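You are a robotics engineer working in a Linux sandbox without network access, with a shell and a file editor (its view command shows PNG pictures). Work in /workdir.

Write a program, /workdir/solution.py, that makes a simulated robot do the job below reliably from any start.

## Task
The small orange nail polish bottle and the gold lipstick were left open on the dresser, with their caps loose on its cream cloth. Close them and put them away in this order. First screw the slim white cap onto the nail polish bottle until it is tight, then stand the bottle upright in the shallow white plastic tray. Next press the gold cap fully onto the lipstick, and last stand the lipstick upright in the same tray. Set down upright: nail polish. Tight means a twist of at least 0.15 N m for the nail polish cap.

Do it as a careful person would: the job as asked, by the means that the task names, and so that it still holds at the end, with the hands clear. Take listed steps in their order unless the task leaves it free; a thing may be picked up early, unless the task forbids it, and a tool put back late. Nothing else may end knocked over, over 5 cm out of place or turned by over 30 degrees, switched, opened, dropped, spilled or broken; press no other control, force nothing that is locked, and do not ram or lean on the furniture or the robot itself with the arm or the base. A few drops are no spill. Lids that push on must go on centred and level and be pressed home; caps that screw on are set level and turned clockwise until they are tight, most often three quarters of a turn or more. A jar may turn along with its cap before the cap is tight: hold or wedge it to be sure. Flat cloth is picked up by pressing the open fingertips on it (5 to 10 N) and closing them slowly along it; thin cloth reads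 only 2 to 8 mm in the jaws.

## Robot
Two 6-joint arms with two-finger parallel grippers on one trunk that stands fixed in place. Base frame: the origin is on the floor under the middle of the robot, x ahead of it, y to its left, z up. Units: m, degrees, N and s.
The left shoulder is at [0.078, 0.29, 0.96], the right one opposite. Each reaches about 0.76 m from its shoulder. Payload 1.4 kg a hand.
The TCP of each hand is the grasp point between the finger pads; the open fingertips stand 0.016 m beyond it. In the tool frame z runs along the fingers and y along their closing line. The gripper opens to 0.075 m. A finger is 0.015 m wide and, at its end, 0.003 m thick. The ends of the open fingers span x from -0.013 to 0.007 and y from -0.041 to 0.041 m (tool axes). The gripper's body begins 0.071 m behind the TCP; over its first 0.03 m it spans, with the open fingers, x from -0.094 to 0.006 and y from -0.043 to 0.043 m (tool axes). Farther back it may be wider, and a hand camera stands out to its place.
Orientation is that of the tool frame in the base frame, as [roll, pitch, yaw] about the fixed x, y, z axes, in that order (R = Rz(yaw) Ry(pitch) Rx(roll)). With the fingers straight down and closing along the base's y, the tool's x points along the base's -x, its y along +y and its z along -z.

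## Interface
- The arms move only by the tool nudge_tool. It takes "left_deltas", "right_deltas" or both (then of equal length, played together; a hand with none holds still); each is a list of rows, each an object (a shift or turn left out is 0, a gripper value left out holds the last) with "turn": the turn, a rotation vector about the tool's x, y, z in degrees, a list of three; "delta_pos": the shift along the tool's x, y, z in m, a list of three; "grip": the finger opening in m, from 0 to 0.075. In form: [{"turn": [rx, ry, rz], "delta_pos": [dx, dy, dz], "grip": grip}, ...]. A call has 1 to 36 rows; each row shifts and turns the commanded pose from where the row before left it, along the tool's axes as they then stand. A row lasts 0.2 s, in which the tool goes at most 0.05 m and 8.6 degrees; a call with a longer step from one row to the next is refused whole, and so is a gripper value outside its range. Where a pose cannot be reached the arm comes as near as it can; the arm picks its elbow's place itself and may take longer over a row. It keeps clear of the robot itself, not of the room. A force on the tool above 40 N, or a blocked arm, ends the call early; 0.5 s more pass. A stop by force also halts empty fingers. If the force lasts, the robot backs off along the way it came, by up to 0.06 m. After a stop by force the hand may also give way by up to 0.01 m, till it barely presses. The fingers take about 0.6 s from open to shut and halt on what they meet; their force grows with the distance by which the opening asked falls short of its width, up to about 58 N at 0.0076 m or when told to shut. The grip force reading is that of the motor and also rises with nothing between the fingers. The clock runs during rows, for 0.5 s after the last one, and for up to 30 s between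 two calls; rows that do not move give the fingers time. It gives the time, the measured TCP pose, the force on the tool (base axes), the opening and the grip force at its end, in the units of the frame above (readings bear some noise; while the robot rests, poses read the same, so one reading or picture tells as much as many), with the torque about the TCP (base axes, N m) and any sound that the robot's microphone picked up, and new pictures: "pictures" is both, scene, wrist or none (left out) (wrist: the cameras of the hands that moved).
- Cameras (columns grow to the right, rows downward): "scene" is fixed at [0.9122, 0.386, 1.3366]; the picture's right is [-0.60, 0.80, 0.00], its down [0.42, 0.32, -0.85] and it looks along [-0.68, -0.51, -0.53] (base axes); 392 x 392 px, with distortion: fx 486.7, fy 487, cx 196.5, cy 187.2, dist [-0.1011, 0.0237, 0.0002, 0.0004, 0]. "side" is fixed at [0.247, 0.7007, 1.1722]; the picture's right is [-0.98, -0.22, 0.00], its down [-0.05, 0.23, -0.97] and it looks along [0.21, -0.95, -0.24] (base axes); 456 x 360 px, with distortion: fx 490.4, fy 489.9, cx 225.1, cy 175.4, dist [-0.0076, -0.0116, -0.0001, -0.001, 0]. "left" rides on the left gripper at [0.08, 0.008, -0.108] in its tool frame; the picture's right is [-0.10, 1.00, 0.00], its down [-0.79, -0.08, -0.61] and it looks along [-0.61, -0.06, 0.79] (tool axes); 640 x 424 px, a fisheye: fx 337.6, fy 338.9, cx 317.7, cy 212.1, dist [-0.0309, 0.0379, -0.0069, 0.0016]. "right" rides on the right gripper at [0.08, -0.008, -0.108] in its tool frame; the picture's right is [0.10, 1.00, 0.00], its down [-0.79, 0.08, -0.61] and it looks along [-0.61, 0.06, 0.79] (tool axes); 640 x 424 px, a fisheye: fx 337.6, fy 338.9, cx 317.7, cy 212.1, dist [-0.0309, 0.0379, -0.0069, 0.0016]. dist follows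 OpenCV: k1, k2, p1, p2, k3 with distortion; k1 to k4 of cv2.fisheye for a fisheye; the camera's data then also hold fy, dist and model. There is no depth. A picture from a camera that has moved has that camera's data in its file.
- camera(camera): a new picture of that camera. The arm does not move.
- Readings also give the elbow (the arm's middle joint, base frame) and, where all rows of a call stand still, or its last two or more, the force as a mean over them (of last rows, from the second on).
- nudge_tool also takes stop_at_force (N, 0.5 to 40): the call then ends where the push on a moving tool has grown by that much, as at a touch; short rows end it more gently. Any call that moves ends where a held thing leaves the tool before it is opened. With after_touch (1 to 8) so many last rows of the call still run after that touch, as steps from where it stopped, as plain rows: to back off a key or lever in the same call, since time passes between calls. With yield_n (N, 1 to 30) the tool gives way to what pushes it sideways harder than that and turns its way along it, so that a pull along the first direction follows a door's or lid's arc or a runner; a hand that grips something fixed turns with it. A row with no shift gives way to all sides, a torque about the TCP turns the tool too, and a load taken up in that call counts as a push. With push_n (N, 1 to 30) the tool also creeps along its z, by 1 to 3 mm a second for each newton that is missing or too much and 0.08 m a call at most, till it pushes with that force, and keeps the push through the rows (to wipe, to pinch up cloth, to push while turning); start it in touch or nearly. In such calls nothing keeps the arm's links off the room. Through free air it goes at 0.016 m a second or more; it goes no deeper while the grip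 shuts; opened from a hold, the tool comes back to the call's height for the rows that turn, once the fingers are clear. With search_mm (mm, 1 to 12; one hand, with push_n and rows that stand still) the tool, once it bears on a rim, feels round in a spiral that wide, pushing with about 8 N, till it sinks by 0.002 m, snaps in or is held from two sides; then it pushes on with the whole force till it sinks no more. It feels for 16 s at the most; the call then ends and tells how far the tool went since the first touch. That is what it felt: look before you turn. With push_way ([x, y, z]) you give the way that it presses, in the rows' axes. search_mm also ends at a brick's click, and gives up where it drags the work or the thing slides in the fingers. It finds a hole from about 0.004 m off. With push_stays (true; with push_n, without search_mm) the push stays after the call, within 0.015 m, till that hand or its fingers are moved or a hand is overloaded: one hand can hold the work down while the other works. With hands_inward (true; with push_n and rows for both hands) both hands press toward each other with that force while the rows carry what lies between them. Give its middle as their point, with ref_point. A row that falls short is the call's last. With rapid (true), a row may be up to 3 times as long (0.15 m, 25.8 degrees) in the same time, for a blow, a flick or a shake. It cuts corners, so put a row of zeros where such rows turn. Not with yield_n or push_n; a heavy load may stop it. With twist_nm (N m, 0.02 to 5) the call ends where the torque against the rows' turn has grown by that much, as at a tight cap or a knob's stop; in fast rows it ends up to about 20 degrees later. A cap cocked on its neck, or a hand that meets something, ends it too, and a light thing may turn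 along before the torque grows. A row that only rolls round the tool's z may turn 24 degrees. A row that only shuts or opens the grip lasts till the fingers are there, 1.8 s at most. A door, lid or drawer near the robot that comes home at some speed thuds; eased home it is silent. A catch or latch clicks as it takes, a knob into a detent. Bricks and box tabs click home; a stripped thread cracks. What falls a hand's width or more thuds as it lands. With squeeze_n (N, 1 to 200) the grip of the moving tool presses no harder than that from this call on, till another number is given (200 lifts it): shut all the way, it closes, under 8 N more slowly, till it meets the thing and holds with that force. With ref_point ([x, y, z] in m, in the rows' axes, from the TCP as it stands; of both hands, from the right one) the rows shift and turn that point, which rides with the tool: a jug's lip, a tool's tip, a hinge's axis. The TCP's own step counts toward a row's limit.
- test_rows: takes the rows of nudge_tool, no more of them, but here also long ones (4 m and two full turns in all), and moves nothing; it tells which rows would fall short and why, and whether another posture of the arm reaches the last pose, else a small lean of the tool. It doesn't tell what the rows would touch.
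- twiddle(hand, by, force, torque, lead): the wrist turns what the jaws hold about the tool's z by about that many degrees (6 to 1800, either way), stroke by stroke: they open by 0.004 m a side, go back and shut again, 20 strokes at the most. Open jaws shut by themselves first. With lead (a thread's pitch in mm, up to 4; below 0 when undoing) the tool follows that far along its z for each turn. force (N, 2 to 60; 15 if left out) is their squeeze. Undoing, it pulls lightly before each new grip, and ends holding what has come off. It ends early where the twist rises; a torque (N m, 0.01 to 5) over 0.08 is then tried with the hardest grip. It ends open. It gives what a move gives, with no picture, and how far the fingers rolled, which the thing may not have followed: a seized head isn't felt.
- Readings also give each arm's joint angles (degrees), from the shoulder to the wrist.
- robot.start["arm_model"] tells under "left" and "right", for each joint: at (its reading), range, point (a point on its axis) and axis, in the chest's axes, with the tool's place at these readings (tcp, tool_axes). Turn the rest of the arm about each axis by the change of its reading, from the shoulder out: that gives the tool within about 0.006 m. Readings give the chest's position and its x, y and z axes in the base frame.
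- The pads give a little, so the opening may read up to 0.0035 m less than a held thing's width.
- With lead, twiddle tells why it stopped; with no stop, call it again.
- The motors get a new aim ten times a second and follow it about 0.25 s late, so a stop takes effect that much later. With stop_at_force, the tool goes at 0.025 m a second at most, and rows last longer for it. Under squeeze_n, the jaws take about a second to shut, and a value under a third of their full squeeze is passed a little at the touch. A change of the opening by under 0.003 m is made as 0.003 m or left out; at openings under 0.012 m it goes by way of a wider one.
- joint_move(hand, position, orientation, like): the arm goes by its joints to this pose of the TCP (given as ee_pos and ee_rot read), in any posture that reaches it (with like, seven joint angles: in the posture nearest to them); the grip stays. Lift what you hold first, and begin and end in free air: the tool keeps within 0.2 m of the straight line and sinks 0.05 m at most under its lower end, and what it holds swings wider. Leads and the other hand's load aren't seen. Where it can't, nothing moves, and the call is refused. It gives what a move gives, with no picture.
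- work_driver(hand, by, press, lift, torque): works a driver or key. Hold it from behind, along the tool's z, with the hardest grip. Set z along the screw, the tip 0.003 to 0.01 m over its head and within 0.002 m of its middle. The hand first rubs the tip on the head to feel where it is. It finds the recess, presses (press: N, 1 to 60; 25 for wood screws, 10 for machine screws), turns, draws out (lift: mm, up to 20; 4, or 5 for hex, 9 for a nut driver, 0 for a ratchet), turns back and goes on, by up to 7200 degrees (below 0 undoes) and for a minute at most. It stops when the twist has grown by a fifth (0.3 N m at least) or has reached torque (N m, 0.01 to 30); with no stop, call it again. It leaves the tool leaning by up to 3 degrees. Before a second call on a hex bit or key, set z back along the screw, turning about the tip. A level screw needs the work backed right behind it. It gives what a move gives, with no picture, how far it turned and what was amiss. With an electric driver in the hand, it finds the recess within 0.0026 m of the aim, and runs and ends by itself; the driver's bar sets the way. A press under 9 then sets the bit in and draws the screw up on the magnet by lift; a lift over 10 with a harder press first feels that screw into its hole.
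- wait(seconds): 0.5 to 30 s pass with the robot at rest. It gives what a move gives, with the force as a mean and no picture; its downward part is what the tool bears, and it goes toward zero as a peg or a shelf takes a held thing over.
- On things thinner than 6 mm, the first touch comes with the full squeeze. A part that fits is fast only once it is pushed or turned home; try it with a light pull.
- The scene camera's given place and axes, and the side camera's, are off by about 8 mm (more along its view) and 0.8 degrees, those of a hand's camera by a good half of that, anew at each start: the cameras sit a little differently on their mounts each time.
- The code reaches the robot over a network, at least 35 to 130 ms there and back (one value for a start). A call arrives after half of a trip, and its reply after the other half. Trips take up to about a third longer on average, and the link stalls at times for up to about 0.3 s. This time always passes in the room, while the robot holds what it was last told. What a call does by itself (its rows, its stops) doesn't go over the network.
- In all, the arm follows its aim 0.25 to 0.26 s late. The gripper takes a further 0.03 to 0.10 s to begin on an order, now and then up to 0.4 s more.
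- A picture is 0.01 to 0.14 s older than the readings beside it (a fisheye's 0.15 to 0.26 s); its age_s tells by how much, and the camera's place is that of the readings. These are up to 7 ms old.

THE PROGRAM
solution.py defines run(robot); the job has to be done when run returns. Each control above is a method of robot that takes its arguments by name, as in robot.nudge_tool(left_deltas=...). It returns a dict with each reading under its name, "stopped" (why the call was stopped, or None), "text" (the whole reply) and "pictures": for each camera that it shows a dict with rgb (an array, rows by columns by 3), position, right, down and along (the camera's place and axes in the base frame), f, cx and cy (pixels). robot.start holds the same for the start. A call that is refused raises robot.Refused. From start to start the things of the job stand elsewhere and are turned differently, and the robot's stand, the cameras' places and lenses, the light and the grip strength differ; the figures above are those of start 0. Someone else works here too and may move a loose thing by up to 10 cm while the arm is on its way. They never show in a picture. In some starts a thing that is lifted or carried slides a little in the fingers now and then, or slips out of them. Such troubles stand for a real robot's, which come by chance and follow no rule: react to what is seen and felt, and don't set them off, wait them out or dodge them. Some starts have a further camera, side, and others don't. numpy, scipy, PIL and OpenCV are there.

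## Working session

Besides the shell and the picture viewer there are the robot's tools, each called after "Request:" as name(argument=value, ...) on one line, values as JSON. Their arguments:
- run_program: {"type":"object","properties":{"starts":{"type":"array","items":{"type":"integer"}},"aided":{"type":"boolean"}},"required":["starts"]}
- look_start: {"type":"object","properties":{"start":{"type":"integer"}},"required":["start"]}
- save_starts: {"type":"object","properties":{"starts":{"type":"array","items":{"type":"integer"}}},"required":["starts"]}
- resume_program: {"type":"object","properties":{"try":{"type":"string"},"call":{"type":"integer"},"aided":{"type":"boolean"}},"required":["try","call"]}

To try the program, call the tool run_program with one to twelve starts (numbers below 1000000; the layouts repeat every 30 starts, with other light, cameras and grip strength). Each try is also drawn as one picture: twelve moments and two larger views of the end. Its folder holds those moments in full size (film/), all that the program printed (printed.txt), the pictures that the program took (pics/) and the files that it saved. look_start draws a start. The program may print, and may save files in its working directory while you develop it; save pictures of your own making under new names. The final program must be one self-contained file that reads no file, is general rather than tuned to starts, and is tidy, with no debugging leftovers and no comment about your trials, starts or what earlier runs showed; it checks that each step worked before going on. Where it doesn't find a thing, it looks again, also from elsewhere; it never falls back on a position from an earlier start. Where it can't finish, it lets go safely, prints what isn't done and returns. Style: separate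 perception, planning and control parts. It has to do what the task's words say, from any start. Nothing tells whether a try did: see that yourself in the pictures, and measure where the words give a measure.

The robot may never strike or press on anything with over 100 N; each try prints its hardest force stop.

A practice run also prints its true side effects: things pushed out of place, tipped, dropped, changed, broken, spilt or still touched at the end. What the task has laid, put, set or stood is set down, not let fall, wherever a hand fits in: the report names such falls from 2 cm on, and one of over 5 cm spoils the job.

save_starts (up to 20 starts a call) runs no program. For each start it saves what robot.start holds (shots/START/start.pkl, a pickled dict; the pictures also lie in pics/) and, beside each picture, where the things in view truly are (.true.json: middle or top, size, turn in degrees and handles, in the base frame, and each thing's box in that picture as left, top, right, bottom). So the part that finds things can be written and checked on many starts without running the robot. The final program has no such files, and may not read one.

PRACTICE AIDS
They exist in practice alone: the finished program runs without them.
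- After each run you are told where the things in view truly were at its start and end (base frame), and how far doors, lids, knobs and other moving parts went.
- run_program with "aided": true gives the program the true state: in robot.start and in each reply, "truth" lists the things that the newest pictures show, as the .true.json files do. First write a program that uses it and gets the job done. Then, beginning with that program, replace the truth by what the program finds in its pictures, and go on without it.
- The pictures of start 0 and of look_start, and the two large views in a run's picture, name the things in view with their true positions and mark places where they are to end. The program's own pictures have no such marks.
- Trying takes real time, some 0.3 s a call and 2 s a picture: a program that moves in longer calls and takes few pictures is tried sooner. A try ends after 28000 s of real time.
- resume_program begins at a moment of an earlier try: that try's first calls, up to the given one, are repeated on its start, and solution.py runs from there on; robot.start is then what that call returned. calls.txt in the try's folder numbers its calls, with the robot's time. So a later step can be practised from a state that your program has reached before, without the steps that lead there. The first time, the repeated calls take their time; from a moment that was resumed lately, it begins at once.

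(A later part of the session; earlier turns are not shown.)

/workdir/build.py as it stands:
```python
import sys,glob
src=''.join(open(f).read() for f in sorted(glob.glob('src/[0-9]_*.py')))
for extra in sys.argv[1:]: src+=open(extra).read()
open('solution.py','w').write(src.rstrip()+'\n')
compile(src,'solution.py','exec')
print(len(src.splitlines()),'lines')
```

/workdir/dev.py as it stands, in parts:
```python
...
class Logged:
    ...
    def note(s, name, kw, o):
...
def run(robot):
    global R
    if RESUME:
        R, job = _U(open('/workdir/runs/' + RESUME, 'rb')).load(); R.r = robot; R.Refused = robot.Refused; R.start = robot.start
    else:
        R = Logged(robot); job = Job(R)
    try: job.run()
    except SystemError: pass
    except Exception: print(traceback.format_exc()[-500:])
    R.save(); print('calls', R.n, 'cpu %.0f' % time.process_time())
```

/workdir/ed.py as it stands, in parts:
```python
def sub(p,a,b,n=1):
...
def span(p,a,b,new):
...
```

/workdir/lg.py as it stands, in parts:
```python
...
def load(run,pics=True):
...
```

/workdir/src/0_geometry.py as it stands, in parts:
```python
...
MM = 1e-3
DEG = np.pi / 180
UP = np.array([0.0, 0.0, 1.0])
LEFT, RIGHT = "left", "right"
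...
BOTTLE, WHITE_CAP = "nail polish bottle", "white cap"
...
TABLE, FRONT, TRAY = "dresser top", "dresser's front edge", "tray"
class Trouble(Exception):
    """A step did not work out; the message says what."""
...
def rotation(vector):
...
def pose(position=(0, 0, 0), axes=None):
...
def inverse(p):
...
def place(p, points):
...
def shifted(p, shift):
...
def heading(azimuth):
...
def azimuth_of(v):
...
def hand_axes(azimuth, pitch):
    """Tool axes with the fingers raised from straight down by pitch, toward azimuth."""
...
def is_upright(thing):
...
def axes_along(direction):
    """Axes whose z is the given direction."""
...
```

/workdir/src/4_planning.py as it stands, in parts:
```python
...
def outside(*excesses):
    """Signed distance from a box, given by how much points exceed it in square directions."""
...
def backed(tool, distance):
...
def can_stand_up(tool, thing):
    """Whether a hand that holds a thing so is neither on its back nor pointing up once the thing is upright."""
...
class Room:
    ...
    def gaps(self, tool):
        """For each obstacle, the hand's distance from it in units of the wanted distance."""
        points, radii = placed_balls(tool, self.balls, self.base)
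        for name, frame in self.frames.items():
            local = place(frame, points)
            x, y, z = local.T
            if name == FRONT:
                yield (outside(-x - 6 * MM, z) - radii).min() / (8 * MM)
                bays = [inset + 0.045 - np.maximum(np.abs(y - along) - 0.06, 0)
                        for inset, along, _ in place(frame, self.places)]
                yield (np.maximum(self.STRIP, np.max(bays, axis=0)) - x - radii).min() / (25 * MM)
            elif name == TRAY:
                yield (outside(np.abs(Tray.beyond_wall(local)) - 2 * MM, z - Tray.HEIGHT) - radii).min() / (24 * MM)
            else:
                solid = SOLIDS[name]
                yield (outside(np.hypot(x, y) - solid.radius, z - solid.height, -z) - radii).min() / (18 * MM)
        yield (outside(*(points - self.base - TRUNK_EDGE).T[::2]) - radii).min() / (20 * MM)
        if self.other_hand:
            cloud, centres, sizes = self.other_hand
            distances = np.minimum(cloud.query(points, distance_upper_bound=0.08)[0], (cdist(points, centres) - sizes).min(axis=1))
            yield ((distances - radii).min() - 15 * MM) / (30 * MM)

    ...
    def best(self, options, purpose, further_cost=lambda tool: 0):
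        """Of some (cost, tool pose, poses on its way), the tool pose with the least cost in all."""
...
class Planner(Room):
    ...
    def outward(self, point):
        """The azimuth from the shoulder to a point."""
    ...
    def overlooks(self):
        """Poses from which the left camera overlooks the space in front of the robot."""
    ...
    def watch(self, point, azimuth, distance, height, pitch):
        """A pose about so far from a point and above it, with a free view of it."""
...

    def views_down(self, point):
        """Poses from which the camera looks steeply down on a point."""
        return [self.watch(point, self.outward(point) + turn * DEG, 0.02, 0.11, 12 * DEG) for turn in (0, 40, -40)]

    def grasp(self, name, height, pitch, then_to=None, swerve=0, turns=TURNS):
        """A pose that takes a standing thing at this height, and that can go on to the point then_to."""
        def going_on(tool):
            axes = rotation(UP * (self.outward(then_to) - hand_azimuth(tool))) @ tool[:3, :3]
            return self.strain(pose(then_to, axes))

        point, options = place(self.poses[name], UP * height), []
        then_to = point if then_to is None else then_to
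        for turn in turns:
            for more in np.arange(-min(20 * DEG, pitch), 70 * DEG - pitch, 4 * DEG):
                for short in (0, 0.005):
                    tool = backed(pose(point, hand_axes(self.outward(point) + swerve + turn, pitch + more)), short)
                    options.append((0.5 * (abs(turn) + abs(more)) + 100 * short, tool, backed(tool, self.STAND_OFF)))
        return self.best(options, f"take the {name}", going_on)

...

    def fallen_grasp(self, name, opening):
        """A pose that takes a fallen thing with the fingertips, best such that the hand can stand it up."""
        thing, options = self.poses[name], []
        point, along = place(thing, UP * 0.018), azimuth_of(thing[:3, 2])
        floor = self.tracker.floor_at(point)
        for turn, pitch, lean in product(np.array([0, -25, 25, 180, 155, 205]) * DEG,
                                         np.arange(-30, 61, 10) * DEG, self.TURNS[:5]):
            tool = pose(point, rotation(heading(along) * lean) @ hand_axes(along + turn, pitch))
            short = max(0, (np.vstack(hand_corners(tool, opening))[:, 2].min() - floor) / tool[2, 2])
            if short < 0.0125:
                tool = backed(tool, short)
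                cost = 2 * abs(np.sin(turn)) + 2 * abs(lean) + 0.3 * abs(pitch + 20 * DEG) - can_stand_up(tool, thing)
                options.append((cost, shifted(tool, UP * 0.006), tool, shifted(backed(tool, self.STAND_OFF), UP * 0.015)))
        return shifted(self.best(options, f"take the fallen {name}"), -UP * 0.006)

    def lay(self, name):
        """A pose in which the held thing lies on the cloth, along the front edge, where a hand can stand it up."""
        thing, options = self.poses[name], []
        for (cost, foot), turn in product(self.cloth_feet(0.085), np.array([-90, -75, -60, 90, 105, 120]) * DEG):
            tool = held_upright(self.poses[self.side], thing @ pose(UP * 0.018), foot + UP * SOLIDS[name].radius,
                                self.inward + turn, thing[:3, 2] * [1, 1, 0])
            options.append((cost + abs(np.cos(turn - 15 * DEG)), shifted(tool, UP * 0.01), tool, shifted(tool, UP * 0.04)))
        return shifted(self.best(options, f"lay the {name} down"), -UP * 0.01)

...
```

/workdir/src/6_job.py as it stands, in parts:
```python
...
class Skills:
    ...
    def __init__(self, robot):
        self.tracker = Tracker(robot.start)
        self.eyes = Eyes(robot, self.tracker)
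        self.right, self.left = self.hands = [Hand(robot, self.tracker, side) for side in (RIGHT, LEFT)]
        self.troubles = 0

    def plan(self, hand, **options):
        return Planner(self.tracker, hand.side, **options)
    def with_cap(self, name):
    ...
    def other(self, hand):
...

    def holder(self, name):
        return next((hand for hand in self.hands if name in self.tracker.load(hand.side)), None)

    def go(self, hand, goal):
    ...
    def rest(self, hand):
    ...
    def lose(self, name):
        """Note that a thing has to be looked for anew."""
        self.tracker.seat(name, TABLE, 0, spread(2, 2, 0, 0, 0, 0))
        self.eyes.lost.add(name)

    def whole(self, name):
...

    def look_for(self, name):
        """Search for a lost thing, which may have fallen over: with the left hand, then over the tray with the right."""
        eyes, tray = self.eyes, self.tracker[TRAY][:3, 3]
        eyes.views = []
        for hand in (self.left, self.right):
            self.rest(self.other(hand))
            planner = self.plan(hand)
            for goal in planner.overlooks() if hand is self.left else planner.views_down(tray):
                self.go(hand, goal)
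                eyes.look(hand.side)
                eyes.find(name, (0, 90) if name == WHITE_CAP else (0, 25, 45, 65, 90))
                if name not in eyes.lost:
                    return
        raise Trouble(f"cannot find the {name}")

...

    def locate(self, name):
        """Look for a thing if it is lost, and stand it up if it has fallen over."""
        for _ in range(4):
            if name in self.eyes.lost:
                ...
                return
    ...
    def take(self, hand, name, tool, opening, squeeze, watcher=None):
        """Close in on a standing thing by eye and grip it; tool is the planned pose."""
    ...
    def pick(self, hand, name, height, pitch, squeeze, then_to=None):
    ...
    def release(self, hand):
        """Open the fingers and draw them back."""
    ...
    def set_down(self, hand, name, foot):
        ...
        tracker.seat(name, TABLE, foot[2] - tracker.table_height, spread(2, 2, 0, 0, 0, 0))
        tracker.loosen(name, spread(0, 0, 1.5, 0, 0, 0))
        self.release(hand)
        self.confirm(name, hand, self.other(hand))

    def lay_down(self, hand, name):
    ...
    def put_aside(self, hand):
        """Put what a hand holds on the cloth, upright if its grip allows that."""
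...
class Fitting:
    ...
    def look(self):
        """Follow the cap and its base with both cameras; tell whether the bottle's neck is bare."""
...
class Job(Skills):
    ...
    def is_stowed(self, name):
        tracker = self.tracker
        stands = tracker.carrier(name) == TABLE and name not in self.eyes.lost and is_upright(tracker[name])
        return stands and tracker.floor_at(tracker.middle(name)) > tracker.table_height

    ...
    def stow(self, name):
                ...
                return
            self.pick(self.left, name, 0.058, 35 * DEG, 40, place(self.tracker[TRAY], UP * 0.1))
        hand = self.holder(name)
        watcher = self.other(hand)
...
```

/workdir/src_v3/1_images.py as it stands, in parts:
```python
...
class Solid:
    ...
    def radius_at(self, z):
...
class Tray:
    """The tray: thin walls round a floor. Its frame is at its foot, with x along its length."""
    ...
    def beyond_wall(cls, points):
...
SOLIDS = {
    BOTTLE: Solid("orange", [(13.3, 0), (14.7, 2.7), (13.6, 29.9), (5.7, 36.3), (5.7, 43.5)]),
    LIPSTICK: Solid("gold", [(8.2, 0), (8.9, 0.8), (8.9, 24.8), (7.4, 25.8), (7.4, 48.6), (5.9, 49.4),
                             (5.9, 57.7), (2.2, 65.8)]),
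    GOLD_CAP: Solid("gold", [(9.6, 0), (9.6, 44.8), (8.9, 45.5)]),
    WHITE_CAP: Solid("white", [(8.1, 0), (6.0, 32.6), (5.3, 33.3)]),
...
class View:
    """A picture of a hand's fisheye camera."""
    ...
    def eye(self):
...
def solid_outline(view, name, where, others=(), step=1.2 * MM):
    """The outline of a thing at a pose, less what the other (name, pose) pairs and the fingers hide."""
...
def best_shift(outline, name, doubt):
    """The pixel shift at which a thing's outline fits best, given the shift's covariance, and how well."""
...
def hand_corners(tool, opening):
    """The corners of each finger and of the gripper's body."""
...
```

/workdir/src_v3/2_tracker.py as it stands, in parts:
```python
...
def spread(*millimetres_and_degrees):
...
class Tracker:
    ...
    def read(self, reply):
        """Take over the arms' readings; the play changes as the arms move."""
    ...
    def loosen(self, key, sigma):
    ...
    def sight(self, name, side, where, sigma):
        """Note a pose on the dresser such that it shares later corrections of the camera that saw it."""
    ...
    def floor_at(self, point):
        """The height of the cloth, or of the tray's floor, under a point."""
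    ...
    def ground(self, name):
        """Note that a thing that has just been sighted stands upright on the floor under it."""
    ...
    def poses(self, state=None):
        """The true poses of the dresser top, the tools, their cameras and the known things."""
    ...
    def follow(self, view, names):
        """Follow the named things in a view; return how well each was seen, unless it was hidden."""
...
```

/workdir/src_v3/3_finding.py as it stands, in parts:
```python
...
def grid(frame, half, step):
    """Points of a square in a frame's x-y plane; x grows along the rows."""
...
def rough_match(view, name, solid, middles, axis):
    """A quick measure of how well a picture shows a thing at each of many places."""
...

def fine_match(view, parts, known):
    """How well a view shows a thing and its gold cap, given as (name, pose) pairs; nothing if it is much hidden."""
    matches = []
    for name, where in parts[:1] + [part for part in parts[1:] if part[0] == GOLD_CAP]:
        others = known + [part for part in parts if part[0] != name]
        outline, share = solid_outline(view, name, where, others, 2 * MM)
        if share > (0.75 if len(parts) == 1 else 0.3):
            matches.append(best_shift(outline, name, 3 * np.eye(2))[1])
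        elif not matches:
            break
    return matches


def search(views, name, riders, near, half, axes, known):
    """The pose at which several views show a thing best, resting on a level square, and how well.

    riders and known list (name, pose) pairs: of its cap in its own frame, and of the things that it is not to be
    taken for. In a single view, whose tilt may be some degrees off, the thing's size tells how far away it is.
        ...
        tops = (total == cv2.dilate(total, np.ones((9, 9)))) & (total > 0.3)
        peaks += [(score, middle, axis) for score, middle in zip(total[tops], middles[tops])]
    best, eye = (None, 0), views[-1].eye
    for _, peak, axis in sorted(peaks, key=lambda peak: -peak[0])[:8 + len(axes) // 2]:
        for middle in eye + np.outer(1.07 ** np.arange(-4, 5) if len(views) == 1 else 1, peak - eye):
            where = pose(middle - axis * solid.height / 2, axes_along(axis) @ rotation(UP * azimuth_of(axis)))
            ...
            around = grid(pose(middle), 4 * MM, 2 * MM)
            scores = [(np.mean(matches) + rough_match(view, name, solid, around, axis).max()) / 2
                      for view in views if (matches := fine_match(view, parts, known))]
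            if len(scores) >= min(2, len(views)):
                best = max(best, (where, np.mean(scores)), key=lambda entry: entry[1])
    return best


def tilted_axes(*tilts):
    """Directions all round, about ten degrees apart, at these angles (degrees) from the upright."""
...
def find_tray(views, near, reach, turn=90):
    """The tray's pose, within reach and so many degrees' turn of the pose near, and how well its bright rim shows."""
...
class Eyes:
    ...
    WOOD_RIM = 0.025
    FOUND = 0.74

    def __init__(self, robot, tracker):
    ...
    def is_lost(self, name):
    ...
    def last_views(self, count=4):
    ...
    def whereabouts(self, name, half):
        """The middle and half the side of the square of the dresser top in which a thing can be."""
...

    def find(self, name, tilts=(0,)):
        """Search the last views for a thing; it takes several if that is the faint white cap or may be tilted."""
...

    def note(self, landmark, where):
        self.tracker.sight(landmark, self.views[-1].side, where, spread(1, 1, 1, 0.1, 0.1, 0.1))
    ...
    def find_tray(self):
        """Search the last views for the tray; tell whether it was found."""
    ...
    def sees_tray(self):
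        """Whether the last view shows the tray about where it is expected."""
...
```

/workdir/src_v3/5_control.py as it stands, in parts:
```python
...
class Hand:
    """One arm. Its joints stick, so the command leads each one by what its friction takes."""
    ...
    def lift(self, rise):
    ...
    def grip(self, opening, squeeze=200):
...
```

```bash
cd /workdir && export OMP_NUM_THREADS=1 && cat > f3.py <<'EOF'
from lg import *
import time
def cases():
    for o in pickle.load(open('/tmp/cases.pkl','rb')):
        vs=[]
        for d in o[3]: v=View.__new__(View); v.__dict__.update(d); vs.append(v)
        yield (*o[:3],vs,*o[4:])
def axes20(*tilts): return [UP*np.cos(t)+heading(a)*np.sin(t) for t in np.array(tilts)*DEG for a in np.linspace(0,2*np.pi,max(1,round(18*np.sin(t))),endpoint=False)]
if __name__=='__main__':
 for r,name,calls,views,known,riders,(near,half),c,ax,tray,th in cases():
    t0=time.time(); solid=SOLIDS[name]; floor=grid(pose(near+UP*0.004),half,3*MM); best=(0,None)
    for axis in axes20(0,45,90):
        middles=floor+UP*(axis[2]*solid.height/2+np.hypot(*axis[:2])*solid.radius)
        total=sum(cv2.dilate(rough_match(v,name,solid,middles,axis),np.ones((3,3))) for v in views)
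        if total.max()>best[0]: best=(total.max(),floor.reshape(-1,3)[total.argmax()])
    t1=time.time(); res=[]
    for axis in axes20(0,22,45,67,90):
        middle=best[1]+UP*(axis[2]*solid.height/2+np.hypot(*axis[:2])*solid.radius)
        where=pose(middle-axis*solid.height/2,axes_along(axis)); parts=[(name,where)]+[(k,where@s) for k,s in riders]; ms=[]
        for v in views:
            sh=np.zeros(2); m=[]
            for (k,w),sig in zip(parts,(4*MM,2.5*MM)):
                o,share=solid_outline(v,k,w,known+[p for p in parts if p[0]!=k],2*MM)
                if share<0.3: break
                o.pixels=o.pixels+sh; s,mm=best_shift(o,k,np.eye(2)*(sig*v.focal[0]/np.linalg.norm(middle-v.eye))**2); sh=sh+s; m.append(mm)
            ms.append(m)
        res.append((np.mean(sum(ms,[])) if sum(ms,[]) else 0,np.arccos(np.clip(axis@ax,-1,1))/DEG,ms))
    res.sort(key=lambda x:-x[0])
    print(r,calls,'place err',((best[1]-c)[:2]*1e3).round(),'%.1f %.1fs'%(t1-t0,time.time()-t1),' '.join('%.2f/%.0f'%x[:2] for x in res[:8]),[np.round(m,2).tolist() for m in res[0][2]])
EOF
python3 f3.py
```

```text
217 [194, 196, 198] place err [ -4. -18.] 0.2 1.3s 0.91/8 0.87/17 0.75/42 0.75/57 0.71/31 0.70/41 0.67/31 0.56/74 [[0.86, 0.91], [], [1.0, 0.86]]
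219 [179, 181, 183] place err [-4. 22.] 0.2 1.2s 0.74/0 0.65/22 0.64/90 0.61/67 0.59/22 0.58/45 0.53/90 0.50/22 [[0.51, 0.95], [], [0.47, 1.04]]
219 [181, 183, 185] place err [-12.  19.] 0.2 1.2s 0.73/0 0.71/90 0.69/22 0.65/67 0.61/22 0.61/45 0.56/22 0.49/67 [[], [0.49, 1.01], [0.67, 0.76]]
219 [183, 185, 187] place err [-3. 22.] 0.3 1.5s 0.74/0 0.67/90 0.64/22 0.63/67 0.62/45 0.61/22 0.54/22 0.48/67 [[0.46, 1.03], [0.64, 0.73], [0.65, 0.93]]
219 [189, 192] place err [-9. -2.] 0.2 1.2s 0.74/0 0.60/22 0.50/90 0.49/22 0.47/45 0.44/22 0.40/45 0.39/45 [[0.89], [0.45, 0.89]]
219 [192, 194, 196] place err [-12.   4.] 0.3 2.7s 0.80/0 0.41/22 0.39/22 0.36/90 0.33/22 0.32/90 0.32/22 0.32/22 [[0.51, 0.88], [0.61, 1.16], [0.62, 1.03]]
220 [69, 71] place err [-1.  2.] 0.1 0.9s 0.79/2 0.57/19 0.50/92 0.50/71 0.49/178 0.47/122 0.46/104 0.46/34 [[0.94, 0.79], [0.98, 0.46]]
220 [94, 96, 98] place err [11. 18.] 0.3 1.3s 0.47/139 0.44/72 0.38/91 0.33/44 0.32/127 0.31/56 0.31/9 0.31/29 [[0.32, 0.63], [0.45, 0.6], [0.35, 0.46]]
220 [98, 100, 102] place err [-1.  5.] 0.4 1.6s 0.56/91 0.55/9 0.52/72 0.51/44 0.47/12 0.44/30 0.43/139 0.42/63 [[0.45, 0.34], [0.54, 0.61], [0.85, 0.6]]
220 [104, 107, 109] place err [11. 14.] 0.3 1.5s 0.66/12 0.64/168 0.57/9 0.46/154 0.42/29 0.41/158 0.41/148 0.41/136 [[0.16], [0.66, 0.79], [0.88, 0.79]]
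```

```bash
cd /workdir && export OMP_NUM_THREADS=1 && cat > p2.py <<'EOF'
from ed import *
span('f','def fine_match(','def search(','''def fine_match(view, parts, known):
    """How well a view shows a thing and its cap, given as (name, pose) pairs, as far as they are not much hidden."""
    doubt, least_share = 3, 0.75
    if len(parts) > 1:
        doubt, least_share = (3 * MM * view.focal[0] / np.linalg.norm(parts[0][1][:3, 3] - view.eye)) ** 2, 0.3
    matches, shift = [], 0
    for name, where in parts:
        outline, share = solid_outline(view, name, where, known + [part for part in parts if part[0] != name], 2 * MM)
        if share <= least_share:
            break
        outline.pixels += shift
        shift, match = best_shift(outline, name, doubt * np.eye(2))
        matches.append(match)
    return matches


''')
sub('f','''        peaks += [(score, middle, axis) for score, middle in zip(total[tops], middles[tops])]
    best, eye = (None, 0), views[-1].eye
    for _, peak, axis in sorted(peaks, key=lambda peak: -peak[0])[:8 + len(axes) // 2]:
''','''        peaks += [(middle, axis) for middle in middles[tops][np.argsort(-total[tops])[:1 if axis[:2].any() else 8]]]
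    best, eye = (None, 0), views[-1].eye
    for peak, axis in peaks:
''')
sub('f','''            scores = [(np.mean(matches) + rough_match(view, name, solid, around, axis).max()) / 2
                      for view in views if (matches := fine_match(view, parts, known))]
            if len(scores) >= min(2, len(views)):
                best = max(best, (where, np.mean(scores)), key=lambda entry: entry[1])
''','''            scores = [matches + ([] if riders else [rough_match(view, name, solid, around, axis).max()])
                      for view in views if (matches := fine_match(view, parts, known))]
            if sum(len(pair) == 2 for pair in scores) >= min(2, len(views)):
                best = max(best, (where, np.concatenate(scores).mean()), key=lambda entry: entry[1])
''')
EOF
python3 p2.py; cat > f4.py <<'EOF'
from f3 import *
for r,name,calls,views,known,riders,(near,half),c,ax,tray,th in cases():
    t0=time.time(); w,s=search(views,name,riders,near,half,tilted_axes(0,25,45,65,90),known); t=time.time()-t0
    w2,s2=search(views,name,riders,near,half,[a for a in tilted_axes(0,25,45,65,90) if a@ax<0.85],known)
    print(r,calls,'%.2f'%s,None if w is None else ((place(w,UP*SOLIDS[name].height/2)-c)*1e3).round(),None if w is None else round(np.arccos(min(1,w[:3,2]@ax))/DEG),'%.1fs'%t,'wrong %.2f'%s2)
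EOF
python3 f4.py
```

```text
217 [194, 196, 198] 0.90 [-1. -9. -7.] 18 2.8s wrong 0.82
219 [179, 181, 183] 0.78 [-4.  4. -7.] 0 3.0s wrong 0.76
219 [181, 183, 185] 0.79 [ -6.  -2. -14.] 90 3.1s wrong 0.79
219 [183, 185, 187] 0.77 [-6.  7. -7.] 0 3.7s wrong 0.74
219 [189, 192] 0.85 [-6.  1. -6.] 0 2.8s wrong 0.51
219 [192, 194, 196] 0.71 [-15.   7.  -6.] 0 5.3s wrong 0.38
220 [69, 71] 0.73 [ 2. -1. -2.] 2 2.0s wrong 0.54
220 [94, 96, 98] 0.67 [8. 3. 5.] 41 3.1s wrong 0.67
220 [98, 100, 102] 0.75 [ 5. -4. -4.] 2 3.8s wrong 0.68
220 [104, 107, 109] 0.93 [ 2.  2. -4.] 2 3.6s wrong 0.47
```

```bash
cd /workdir && export OMP_NUM_THREADS=1 && cat > p3.py <<'EOF'
from ed import *
span('f','    def find(self, name, tilts=(0,)):','    def note(self','''    def seek(self, name, fallen=False):
        """Where the last views show a thing, or None; it takes several for the faint white cap or a fallen thing."""
        tracker, several = self.tracker, fallen or name == WHITE_CAP
        views, load = self.last_views(3 if several else 1), tracker.load(name)
        if several and len(views) < 2:
            return None
        known = [(other, tracker[other]) for other in tracker.things
                 if other not in (FRONT, name, *load) and not self.missed.get(other) and not self.is_lost(other)]
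        riders = [(cap, inverse(tracker[name]) @ tracker[cap]) for cap in load]
        tilts = [0, 90, 65, 45, 25][:1 if not fallen else 2 if name == WHITE_CAP else None]
        where, score = search(views, name, riders, *self.whereabouts(name, 0.18), tilted_axes(tilts), known)
        return where if score > (self.FOUND_ORANGE if several and name == BOTTLE else self.FOUND) else None

    def find(self, name, fallen=False):
        """Search the last views for a thing and follow it from there; tell whether it was found."""
        tracker, view, where = self.tracker, self.views[-1], self.seek(name, fallen)
        if where is None:
            return False
        if is_upright(where):
            doubt = 5 if fallen or name == WHITE_CAP else 12
            tracker.sight(name, view.side, where, spread(doubt, doubt, doubt, 0.1, 0.1, 0.1))
            tracker.ground(name)
        else:
            tracker.sight(name, view.side, where, spread(4, 5, 5, 10, 3 + 20 * where[2, 2], 0.1))
        tracker.follow(view, [name, *tracker.load(name)])
        self.missed[name] = 0
        self.lost.discard(name)
        return True

''')
sub('f','    FOUND = 0.74\n','    FOUND, FOUND_ORANGE = 0.74, 0.6\n')
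sub('f','def tilted_axes(*tilts):','def tilted_axes(tilts):')
sub('p','''                yield (outside(np.abs(Tray.beyond_wall(local)) - 2 * MM, z - Tray.HEIGHT) - radii).min() / (24 * MM)
''','''                beyond, side = Tray.beyond_wall(local), np.sign(Tray.beyond_wall(place(frame, tool[:3, 3])))
                off_wall = np.where(radii > 0, np.abs(beyond), side * beyond) - 2 * MM
                yield (outside(off_wall, z - Tray.HEIGHT) - radii).min() / (24 * MM)
''')
span('p','    def views_down(','    def grasp(','''    def views_down(self, point):
        """Poses from which the camera looks down on a point, as steeply as the arm allows."""
        reach = np.linalg.norm((point - self.base)[:2])
        distance, pitch = np.interp(reach, [0.42, 0.68], [0.02, 0.11]), np.interp(reach, [0.42, 0.68], [12, 36]) * DEG
        return [self.watch(point, self.outward(point) + turn * DEG, distance, 0.11, pitch) for turn in (35, -35, 0)]

''')
span('p','    def fallen_grasp(','    def lay(','''    def fallen_grasp(self, name, opening):
        """A pose that takes a fallen thing with the fingertips, best such that the hand can stand it up; and its crowding."""
        thing, options = self.poses[name], []
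        point, along = place(thing, UP * 0.017), azimuth_of(thing[:3, 2])
        floor = self.tracker.floor_at(point)
        for turn, pitch, lean in product(np.array([0, -25, 25, 180, 155, 205]) * DEG,
                                         np.arange(-30, 61, 10) * DEG, self.TURNS[:7]):
            tool = pose(point, rotation(heading(along) * lean) @ hand_axes(along + turn, pitch))
            least = (np.vstack(hand_corners(tool, opening))[:, 2].min() - floor) / tool[2, 2]
            cost = 2 * abs(np.sin(turn)) + abs(lean) + 0.3 * abs(pitch + 20 * DEG) - can_stand_up(tool, thing)
            for short in {max(least, 0), max(least, 0.008)} if least < 0.0125 else ():
                options.append((cost + 30 * short, shifted(backed(tool, short), UP * 0.006),
                                shifted(backed(tool, self.STAND_OFF), UP * 0.015)))
        raised = self.best(options, f"take the fallen {name}")
        return shifted(raised, -UP * 0.006), self.crowding(raised)

''')
sub('j','''        self.troubles = 0

''','''        self.troubles, self.dropped = 0, set()

''')
sub('j','''        """Note that a thing has to be looked for anew."""
''','''        """Note that a thing has to be looked for anew."""
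        if self.holder(name):
            self.dropped.add(name)
''')
sub('j','''    def holder(self, name):''','''    def nearer(self, point):
        return min(self.hands, key=lambda hand: np.linalg.norm(hand.arm.base - point))

    def holder(self, name):''')
span('j','    def look_for(','    def locate(','''    def inspect(self, name, point):
        """Look down on a point from several sides, to see how a lost thing stands or lies; tell whether it is there."""
        def look_round():
            for goal in self.plan(hand).views_down(point):
                self.go(hand, goal)
                eyes.look(hand.side)
            if Tray.beyond_wall(place(inverse(tracker[TRAY]), point)) < 0.04 and not eyes.sees_tray():
                eyes.find_tray()

        eyes, tracker, hand = self.eyes, self.tracker, self.nearer(point)
        self.rest(self.other(hand))
        if not tracker.load(hand.side):
            hand.grip(Hand.OPEN)
        eyes.views = []
        look_round()
        found = eyes.find(name, fallen=True)
        if found and not is_upright(tracker[name]):
            look_round()
        return found

    def look_for(self, name):
        """Search for a lost thing from afar, and last in the tray, whose walls may hide it."""
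        self.eyes.views = []
        for goal in self.plan(self.left).overlooks():
            self.rest(self.right)
            self.go(self.left, goal)
            self.eyes.look(LEFT)
            where = self.eyes.seek(name, fallen=True)
            if where is not None and self.inspect(name, where[:3, 3]):
                return
        if not self.inspect(name, self.tracker[TRAY][:3, 3]):
            raise Trouble(f"cannot find the {name}")

    def choose_grasp(self, name, part):
        """The hand, its pose, its opening and its crowding for taking a fallen thing by one of its parts."""
        opening, choices = 2 * SOLIDS[part].radius_at(0.017) + 0.012, []
        for hand in self.hands:
            with suppress(Trouble):
                planner = self.plan(hand, opening=opening, work=self.with_cap(name), alone=True)
                tool, crowding = planner.fallen_grasp(part, opening)
                cost = 2 * crowding + abs(tool[2, 1]) - can_stand_up(tool, self.tracker[name])
                choices.append((cost + 0.2 * (hand is self.right), (hand, tool, opening, crowding)))
        if not choices:
            raise Trouble(f"the fallen {name} is out of reach")
        return min(choices, key=lambda choice: choice[0])[1]

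    def stand_up(self, name):
        """Stand a fallen thing on the cloth; if it lies the wrong way for that, lay it down better.

        A closed lipstick is taken by its cap, and so is a bottle whose body leaves no room for the fingers.
        """
        for hand in self.hands:
            self.put_aside(hand)
        top = self.with_cap(name)[-1]
        hand, tool, opening, crowding = self.choose_grasp(name, name if name == BOTTLE else top)
        dangles = name == BOTTLE != top and crowding > 0.85
        if dangles:
            hand, tool, opening, _ = self.choose_grasp(name, top)
        self.rest(self.other(hand))
        self.take(hand, name, tool, opening, 45)
        hand.lift(0.045)
        if dangles:
            self.lay_down(hand, name)
        self.put_aside(hand)

''')
sub('j','''        tracker.loosen(name, spread(0, 0, 1.5, 0, 0, 0))
        self.release(hand)
''','''        tracker.loosen(name, spread(0, 0, 1.5, 0, 0, 0))
        self.dropped.discard(name)
        self.release(hand)
''')
sub('j','''name not in self.eyes.lost and is_upright(tracker[name])
        return stands and''','''name not in self.eyes.lost | self.dropped
        return stands and is_upright(tracker[name]) and''')
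sub('j','''            self.pick(self.left, name, 0.058, 35 * DEG, 40, place(self.tracker[TRAY], UP * 0.1))
''','''            hand = self.nearer(self.tracker.middle(name))
            self.rest(self.other(hand))
            self.pick(hand, name, 0.058, 25 * DEG, 45, place(self.tracker[TRAY], UP * 0.1))
''')
s=open('dev.py').read()
s=s.replace("R.start = robot.start\n    else:","R.start = robot.start; job.__dict__.setdefault('dropped', set()); job.troubles = min(job.troubles, 2)\n    else:")
open('dev.py','w').write(s)
EOF
python3 p3.py && echo "RESUME='031_start220/ck_63.pkl'" > y.py && python3 build.py dev.py x.py y.py && ls runs/031_start220/ | head -30; sed -n 70,92p runs/031_start220/trace.txt | cut -c1-200
```

```text
2233 lines
calls.txt
ck_0.pkl
ck_109.pkl
ck_11.pkl
ck_141.pkl
ck_142.pkl
ck_143.pkl
ck_163.pkl
ck_164.pkl
ck_165.pkl
ck_185.pkl
ck_186.pkl
ck_187.pkl
ck_207.pkl
ck_208.pkl
ck_209.pkl
ck_229.pkl
ck_230.pkl
ck_231.pkl
ck_251.pkl
ck_252.pkl
ck_45.pkl
ck_63.pkl
ck_64.pkl
ck_66.pkl
ck_71.pkl
ck_88.pkl
ck_89.pkl
ck_91.pkl
film
[56] l grip t93.5 (491 54 816 az-69 p85)  F[0.3, 0.7, 0.2] w0.0278
[57]    see r B(1.00) 493 48 824/0 d1,1,-0/0; L(0.92) 558 -39 835/0 d2,0,-0/0; G(1.01) 655 74 824/0 d2,2,0/0; W(1.06) 493 47 858/1 d1,0,0/0
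[58]    plan l offer the cap (369 -84 878 az-39 p85) crowd 0.00 [ 9.1 16.5  1.2  7.1  4.4  3.8]
[59] r grip t97.7 (380 -22 910 az32 p46)  F[1.9, 1.5, -1.5] w0.0304
[60] r go t100.9 (331 -132 1019 az51 p20) err [ 0.2 -1.2  0.9] F[-4.1, -0.8, -2.3] w0.0304
[63] INJECTED DROP ('nail polish bottle', 'left', 0, 0.7)
[63] == get_clear cpu 13
[63]    plan r rest (225 -205 1000 az30 p15) crowd 0.00 [20.4 27.5  7.2 22.8  4.1  7.9  2.7]
[64] r go t109.7 (224 -206 1001 az30 p15) err [-0.7 -0.4  0.7] F[1.8, 1.5, 1.2] w0.0304
[64] == get_clear cpu 13
[65] l grip t110.5 (369 -85 904 az-39 p86)  F[-0.8, 1.8, 0.4] w0.0
[65]    plan l rest (224 205 1000 az-30 p15) crowd 0.00 [18.8 22.2 24.3 18.  13.  37.7 14.9  8.   7.1]
[66] l go t115.2 (226 203 997 az-30 p15) err [ 1.6 -2.3 -3. ] F[-1.6, 0.3, -2.0] w0.0
[66] == screw cpu 14
[66]    plan r rest (225 -205 1000 az30 p15) crowd 0.00 [12.1 20.4 27.5 11.4  7.2 22.8  4.1  7.9  7. ]
[67] r go t116.8 (224 -205 998 az30 p14) err [-0.3 -0.1 -1.5] F[-1.8, -0.1, -2.2] w0.0304
[68] l go t120.9 (487 101 993 az-30 p27) err [1.  0.1 2.6] F[-4.8, 1.5, -2.8] w0.0
[69]    see l L(0.99) 558 -39 835/0 d2,0,-0/0; G(1.07) 655 74 824/0 d2,2,0/0
[70] l go t123.8 (521 203 953 az-25 p36) err [0.9 0.8 3.4] F[5.7, -0.9, 1.6] w0.0
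[71]    see l L(0.86) 558 -38 835/0 d2,1,-0/0; G(1.06) 655 74 824/0 d2,2,0/0
[71]    search B 2 0.76 [425. -71. 817.] az100 tilt90 true [[0.426, -0.079, 0.819], 93, 71]
[71]    see l B(0.95) 426 -71 817/89 d-0,8,-2/93; W(-)
[71] == stand_up cpu 16
```

Request:
resume_program(try="031_start220", call=63, aided=true)

```text
start 220: the program ran to its end; ended at 505 s after 171 calls; force stops 0; side effects: pod tray tipped; pod tray on the floor; pod tray was pushed out of place; pod tray was dropped, not set down; picture: runs/032_start220/film.png
truly, at the start (base frame, m): nail polish middle [0.493, 0.047, 0.824], turned 39.0 degrees; pod tray top [0.4, -0.107, 0.806], turned 50.0 degrees; lipstick middle [0.556, -0.039, 0.835], turned -54.0 degrees; pod tray middle [0.4, -0.107, 0.819], turned 50.0 degrees; music box winding key middle [0.417, -0.209, 0.842], turned to -0.0 degrees (shut 0.0, open 360.0); music box swan middle [0.492, -0.235, 0.915], turned to 0.1 degrees (shut 0.0, open 360.0); music box middle [0.493, -0.237, 0.835], turned -110.0 degrees; nail polish cap middle [0.576, 0.136, 0.818], turned -40.0 degrees; lipstick cap middle [0.653, 0.072, 0.824], turned -40.0 degrees; silk flower basket middle [0.616, -0.23, 0.961], turned -40.0 degrees
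truly, at the end (base frame, m): nail polish middle [0.129, 0.124, 0.068], turned -59.0 degrees; pod tray top [0.542, 0.355, 0.046], turned 48.0 degrees; lipstick middle [0.556, -0.04, 0.835], turned -54.0 degrees; music box winding key middle [0.417, -0.21, 0.842], turned to 0.1 degrees (shut 0.0, open 360.0); music box swan middle [0.492, -0.235, 0.915], turned to 0.0 degrees (shut 0.0, open 360.0); music box middle [0.494, -0.237, 0.835], turned -110.0 degrees; silk flower basket middle [0.617, -0.231, 0.961], turned -40.0 degrees
truly, parts that move: music box winding key turns from 0 (shut) to 360 (open) degrees: -0 at the start, -0 to 0.1 on the way, 0.1 at the end; music box swan turns from 0 (shut) to 360 (open) degrees: 0.1 at the start, 0 to 0.1 on the way, 0 at the end; dresser lamp knob turns from 0 (shut) to 90 (open) degrees: 0 at the start, 0 to 0 on the way, 0 at the end; dresser top right drawer slides from 0 (shut) to 349 (open) mm: 0 at the start, 0 to 0 on the way, 0 at the end; dresser top left drawer slides from 0 (shut) to 349 (open) mm: 0 at the start, 0 to 0 on the way, 0 at the end
Trying to screw the white cap tight: the nail polish bottle is not where it was
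Trying to screw the white cap tight: stopped in row 4 (left hand): the held thing left the tool; the commanded pose is now the measured one
Trying to screw the white cap tight: the right hand has met something
Trying to screw the white cap tight: the right hand has met something
Trying to screw the white cap tight: the fingers missed the white cap
Trying to screw the white cap tight: stopped in row 13 (left hand): the held thing left the tool; the commanded pose is now the measured one
Trying to screw the white cap tight: cannot find the nail polish bottle
Not done: screw the white cap tight; stand the nail polish in the tray; set the gold cap on the lipstick; press the gold cap home; stand the lipstick in the tray.
calls 234 cpu 113
```

```bash
cd /workdir && sed -E 's/; (L|G)\([^;]*//g' runs/032_start220/trace.txt | cut -c1-170 | grep -v "plan . rest" | head -95
```

```text
[63] == screw cpu 0
[63]    plan l offer the cap (369 -84 878 az-39 p85) crowd 0.00 [ 9.3 16.7  1.2  7.1  4.4  3.6]
[64] r grip t109.3 (332 -132 1019 az51 p20)  F[-3.4, -0.4, -2.3] w0.0304
[64]    plan r look on (331 -131 998 az51 p20) crowd 0.00 [13.9 21.4  6.1 22.5  3.1 10.4  1. ]
[65] r go t111.1 (331 -131 1000 az51 p20) err [-0.7  0.1  2.4] F[3.1, 1.3, 2.3] w0.0304
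[66] l go t113.0 (370 -83 877 az-39 p85) err [ 0.7  1.1 -0.7] F[-1.6, 1.9, 2.3] w0.0
[67]    see l B(0.15) 375 -87 885/0 d-51,-8,66/93; W(-)
[68]    see r B(0.02) 376 -86 884/0 d-50,-7,65/93; W(-0.02) 376 -86 919/0 d-55,26,101/93
[69]    see l B(0.18) 376 -86 884/0 d-50,-7,65/93; W(-)
[70]    see r B(0.02) 376 -86 884/0 d-50,-7,65/93; W(0.05) 376 -86 919/0 d-55,26,101/93
[70] == get_clear cpu 4
[71] r go t117.1 (225 -206 1001 az30 p15) err [ 0.4 -0.7  1.1] F[1.5, 1.4, 1.4] w0.0304
[71] == get_clear cpu 4
[72] l grip t118.1 (370 -82 877 az-39 p85)  F[-1.7, 1.9, 3.1] w0.022
[74] l go t124.5 (226 203 998 az-30 p15) err [ 1.7 -1.8 -2. ] F[-1.5, 0.3, -2.2] w0.022
[74] == screw cpu 5
[75] r go t126.1 (225 -205 999 az30 p15) err [ 0.1  0.2 -1.4] F[-1.2, -2.0, -2.3] w0.0304
[76] l go t130.2 (486 102 993 az-30 p27) err [-0.2  1.1  2.7] F[-4.7, 1.6, -2.2] w0.022
[77]    see l L(0.99) 559 -37 834/0 d3,2,-1/0
[78] r go t131.9 (224 -205 999 az30 p15) err [-0.3  0.4 -0.7] F[1.0, 0.6, -1.4] w0.0304
[79] l go t134.6 (521 202 949 az-25 p35) err [ 0.9  0.2 -0.9] F[3.6, -1.6, 1.3] w0.022
[80]    see l L(0.85) 559 -37 834/0 d3,2,-1/0
[80]    search B 2 0.72 [430. -80. 816.] az-80 tilt90 true [[0.426, -0.079, 0.819], 93, 80]
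[81] l go t141.1 (224 204 1001 az-30 p16) err [-0.1 -0.7  1.2] F[2.6, -0.2, 1.6] w0.022
[82] r grip t142.2 (224 -204 1000 az30 p15)  F[1.2, 1.0, 1.5] w0.0748
[82]    plan r look on (417 -83 926 az68 p14) crowd 0.00 [ 3.6  6.5 14.2  2.   3.1 13.6  1.3 11.2  7.5]
[82]    plan r look on (400 -58 926 az-2 p14) crowd 0.00 [ 3.6  8.2 14.3  2.1  3.1 13.6  1.6  9.9  6.1]
[82]    plan r look on (404 -73 926 az33 p14) crowd 0.00 [ 3.9  7.7 14.9  2.7  3.1 13.6  2.3 10.4  7. ]
[83] r go t145.9 (415 -84 926 az68 p14) err [-1.4 -0.9 -0.1] F[-3.7, -2.6, -1.6] w0.0748
[84]    see r L(1.01) 560 -36 834/0 d4,3,-1/0
[85] r go t150.8 (401 -57 926 az-1 p14) err [ 1.6  0.6 -0.1] F[-3.5, -3.8, -1.7] w0.0748
[86]    see r L(1.00) 560 -35 834/0 d4,4,-1/0
[87] r go t154.0 (403 -73 923 az33 p13) err [-1.3  0.3 -2.5] F[2.2, 0.6, -0.1] w0.0748
[88]    see r L(0.98) 560 -35 834/0 d4,4,-1/0
[88]    tray 1 0.61 [ 405. -106.  800.] ([0.4, -0.107, 0.819], 88)
[88]    search B 3 1.03 [432. -74. 816.] az-80 tilt90 true [[0.426, -0.079, 0.819], 93, 88]
[88]    see r B(1.04) 429 -77 820/90 d3,2,1/93; W(1.05) 434 -111 820/90 d3,1,2/93
[88]    plan r look on (417 -83 926 az68 p14) crowd 0.00 [ 4.2  6.6 14.3  4.6  3.1 13.6  1.3 11.2  7.5]
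[88]    plan r look on (400 -58 926 az-2 p14) crowd 0.00 [ 4.4  8.2 14.4  4.8  3.1 13.6  1.6  9.9  6.2]
[88]    plan r look on (404 -73 926 az33 p14) crowd 0.00 [ 4.2  7.8 15.   4.5  3.1 13.6  2.2 10.4  7. ]
[89] r go t162.4 (419 -83 928 az68 p14) err [2.  0.3 2.6] F[-4.6, -2.2, -2.2] w0.0748
[90]    see r B(1.00) 429 -76 821/92 d3,3,2/93; W(1.11) 434 -111 820/92 d3,1,2/93
[91] r go t167.4 (400 -59 927 az-1 p14) err [ 0.6 -1.1  1.4] F[-1.9, -1.0, 0.0] w0.0748
[92]    see r B(1.00) 429 -76 821/91 d3,3,2/93; W(0.86) 435 -111 820/92 d4,1,2/93
[93] r go t170.7 (404 -73 924 az33 p14) err [-0.1  0.3 -1.9] F[1.9, 1.9, -0.3] w0.0748
[94]    see r B(1.02) 430 -76 821/91 d4,3,2/93; W(1.04) 435 -110 820/92 d4,2,2/93
[94]    tray 1 0.61 [ 407. -105.  800.] ([0.4, -0.107, 0.819], 94)
[94] == stand_up cpu 16
[94]    plan r take the fallen nail polish bottle (426 -72 834 az-81 p24) crowd 0.19 [ 5.8 13.3  0.6  1.5  0.8  9.7]
[94]    plan l take the fallen nail polish bottle (426 -72 834 az-81 p24) crowd 0.19 [ 5.8 13.3  0.6  1.5  0.8  9.7]
[95] r go t175.3 (225 -205 1003 az30 p16) err [0.8 0.3 3.1] F[0.7, 1.8, 1.1] w0.0748
[96] l grip t176.3 (225 205 1001 az-30 p16)  F[1.4, 0.0, 1.1] w0.04
[96]    route 1 [ 3.3  7.9 14.7  4.6  1.8  9.7  2.5  7.3  0.3] ['B', 'L', 'G', 'W', 'tray', 'dres']
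[97] l go t180.8 (405 -73 886 az-81 p24) err [-0.4  2.3 -3.2] F[-0.5, 3.2, 1.5] w0.04
[98]    see l B(0.88) 430 -77 820/92 d4,2,1/93; W(0.62) 435 -111 819/92 d4,1,1/93
[100] l settle t184.0 (414 -74 856 az-82 p24) err [-0.1  0.2  0.9] F[0.6, -1.6, -2.2] w0.04
[101]    see l B(0.88) 431 -77 820/92 d5,2,1/93; W(0.71) 436 -111 818/92 d5,1,0/93
[103] l settle t187.8 (427 -74 830 az-81 p24) err [ 0.7 -1.8  3.1] F[-2.6, 5.0, 0.9] w0.04
[104]    see l B(0.82) 431 -77 820/92 d5,2,1/93; W(0.94) 436 -111 818/93 d5,1,-0/93
[108] l settle t195.0 (426 -74 831 az-82 p24) err [-0.2 -1.   3.9] F[-1.3, 0.5, 0.2] w0.04
[109] l grip t196.2 (426 -74 831 az-82 p24)  F[-2.3, 2.7, -0.8] w0.0281
[110]    see l B(0.76) 431 -76 820/93 d5,3,1/93; W(1.01) 436 -110 818/93 d5,3,1/93
[111]    plan l bring the nail polish bottle to its place (556 132 829 az-70 p92) crowd 0.00 [ 7.4  4.7  7.1  1.3  5.4 13.7 15.2]
[111]    route 2 [ 3.8  5.   0.9  3.5  0.9 10.6  0.4] ['L', 'G', 'tray', 'dres']
[112] !! None stopped in row 4 (left hand): the held thing left the tool; the commanded pose is now the measured one
[112] == get_clear cpu 22
[113] r go t205.2 (228 -204 999 az30 p15) err [ 2.9  0.9 -0.7] F[0.1, -0.3, 0.1] w0.0748
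[113] == get_clear cpu 22
[114] l grip t206.0 (424 -43 906 az-82 p24)  F[-0.2, -0.3, 0.3] w0.0
[115] l go t210.6 (224 206 1002 az-30 p16) err [-0.5  1.6  1.8] F[0.8, -1.8, 0.3] w0.0
[115] == screw cpu 22
[116] r go t212.1 (227 -203 1001 az30 p15) err [2.2 1.7 1. ] F[0.9, 1.0, 1.7] w0.0748
[117] l go t216.2 (487 102 988 az-30 p27) err [ 1.3  1.  -1.8] F[-3.9, 0.9, -1.1] w0.0
[118]    see l L(0.96) 562 -36 833/0 d6,3,-2/0
[119] r go t217.9 (226 -204 1001 az30 p15) err [1.5 1.2 1.1] F[2.0, 0.6, 1.7] w0.0748
[120] l go t220.6 (520 202 947 az-25 p35) err [ 0.7  0.2 -2.9] F[4.1, -1.3, 0.6] w0.0
[121]    see l L(0.88) 561 -36 833/0 d5,3,-2/0
[121]    search B 2 0.52 [426. -42. 823.] az109 tilt65 true [[0.424, -0.042, 0.819], 93, 121]
[122] r go t224.1 (225 -205 1001 az30 p15) err [0.4 0.5 0.9] F[2.0, 2.5, 1.9] w0.0748
[123] l go t227.7 (432 12 970 az-50 p25) err [ 2.2  1.9 -0.4] F[-4.1, 3.5, -1.8] w0.0
[124]    see l L(0.98) 561 -36 834/0 d5,3,-1/0
[124]    search B 3 0.57 [426. -33. 826.] az24 tilt25 true [[0.424, -0.042, 0.819], 93, 124]
[125] r go t232.7 (226 -205 997 az30 p14) err [ 1.7 -0.3 -2.9] F[-0.1, -0.1, 1.4] w0.0748
[126] l go t235.3 (431 126 982 az-35 p18) err [-0.1 -0.4  2.1] F[4.9, -3.4, 1.6] w0.0
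[127]    see l L(0.95) 561 -36 834/0 d5,3,-1/0
[127]    search B 3 0.52 [420. -36. 823.] az-22 tilt65 true [[0.424, -0.042, 0.819], 93, 127]
[128] r go t240.4 (225 -204 1000 az30 p15) err [ 0.4  0.8 -0.4] F[0.1, 1.1, -2.4] w0.0748
[129] l go t242.8 (476 60 950 az-20 p35) err [ 0.3  0.2 -0.2] F[1.3, -0.3, 1.0] w0.0
[130]    see l L(0.98) 561 -36 834/0 d5,3,-1/0
[130]    search B 3 0.59 [426. -45. 815.] az-30 tilt90 true [[0.424, -0.042, 0.819], 93, 130]
[131] r go t248.3 (225 -206 1001 az30 p15) err [-0.1 -0.5  0.8] F[0.9, -0.8, -0.5] w0.0748
[132] l go t251.8 (579 253 959 az-45 p40) err [ 0.9 -1.3 -1.2] F[-7.6, -0.7, -1.8] w0.0
[133]    see l L(0.92) 561 -35 833/0 d5,4,-2/0
[133]    search B 3 0.62 [426. -45. 815.] az-30 tilt90 true [[0.424, -0.042, 0.819], 93, 133]
[134] l go t260.4 (224 205 1000 az-30 p16) err [-0.9  0.4 -0.2] F[3.5, -0.7, 1.2] w0.0
```

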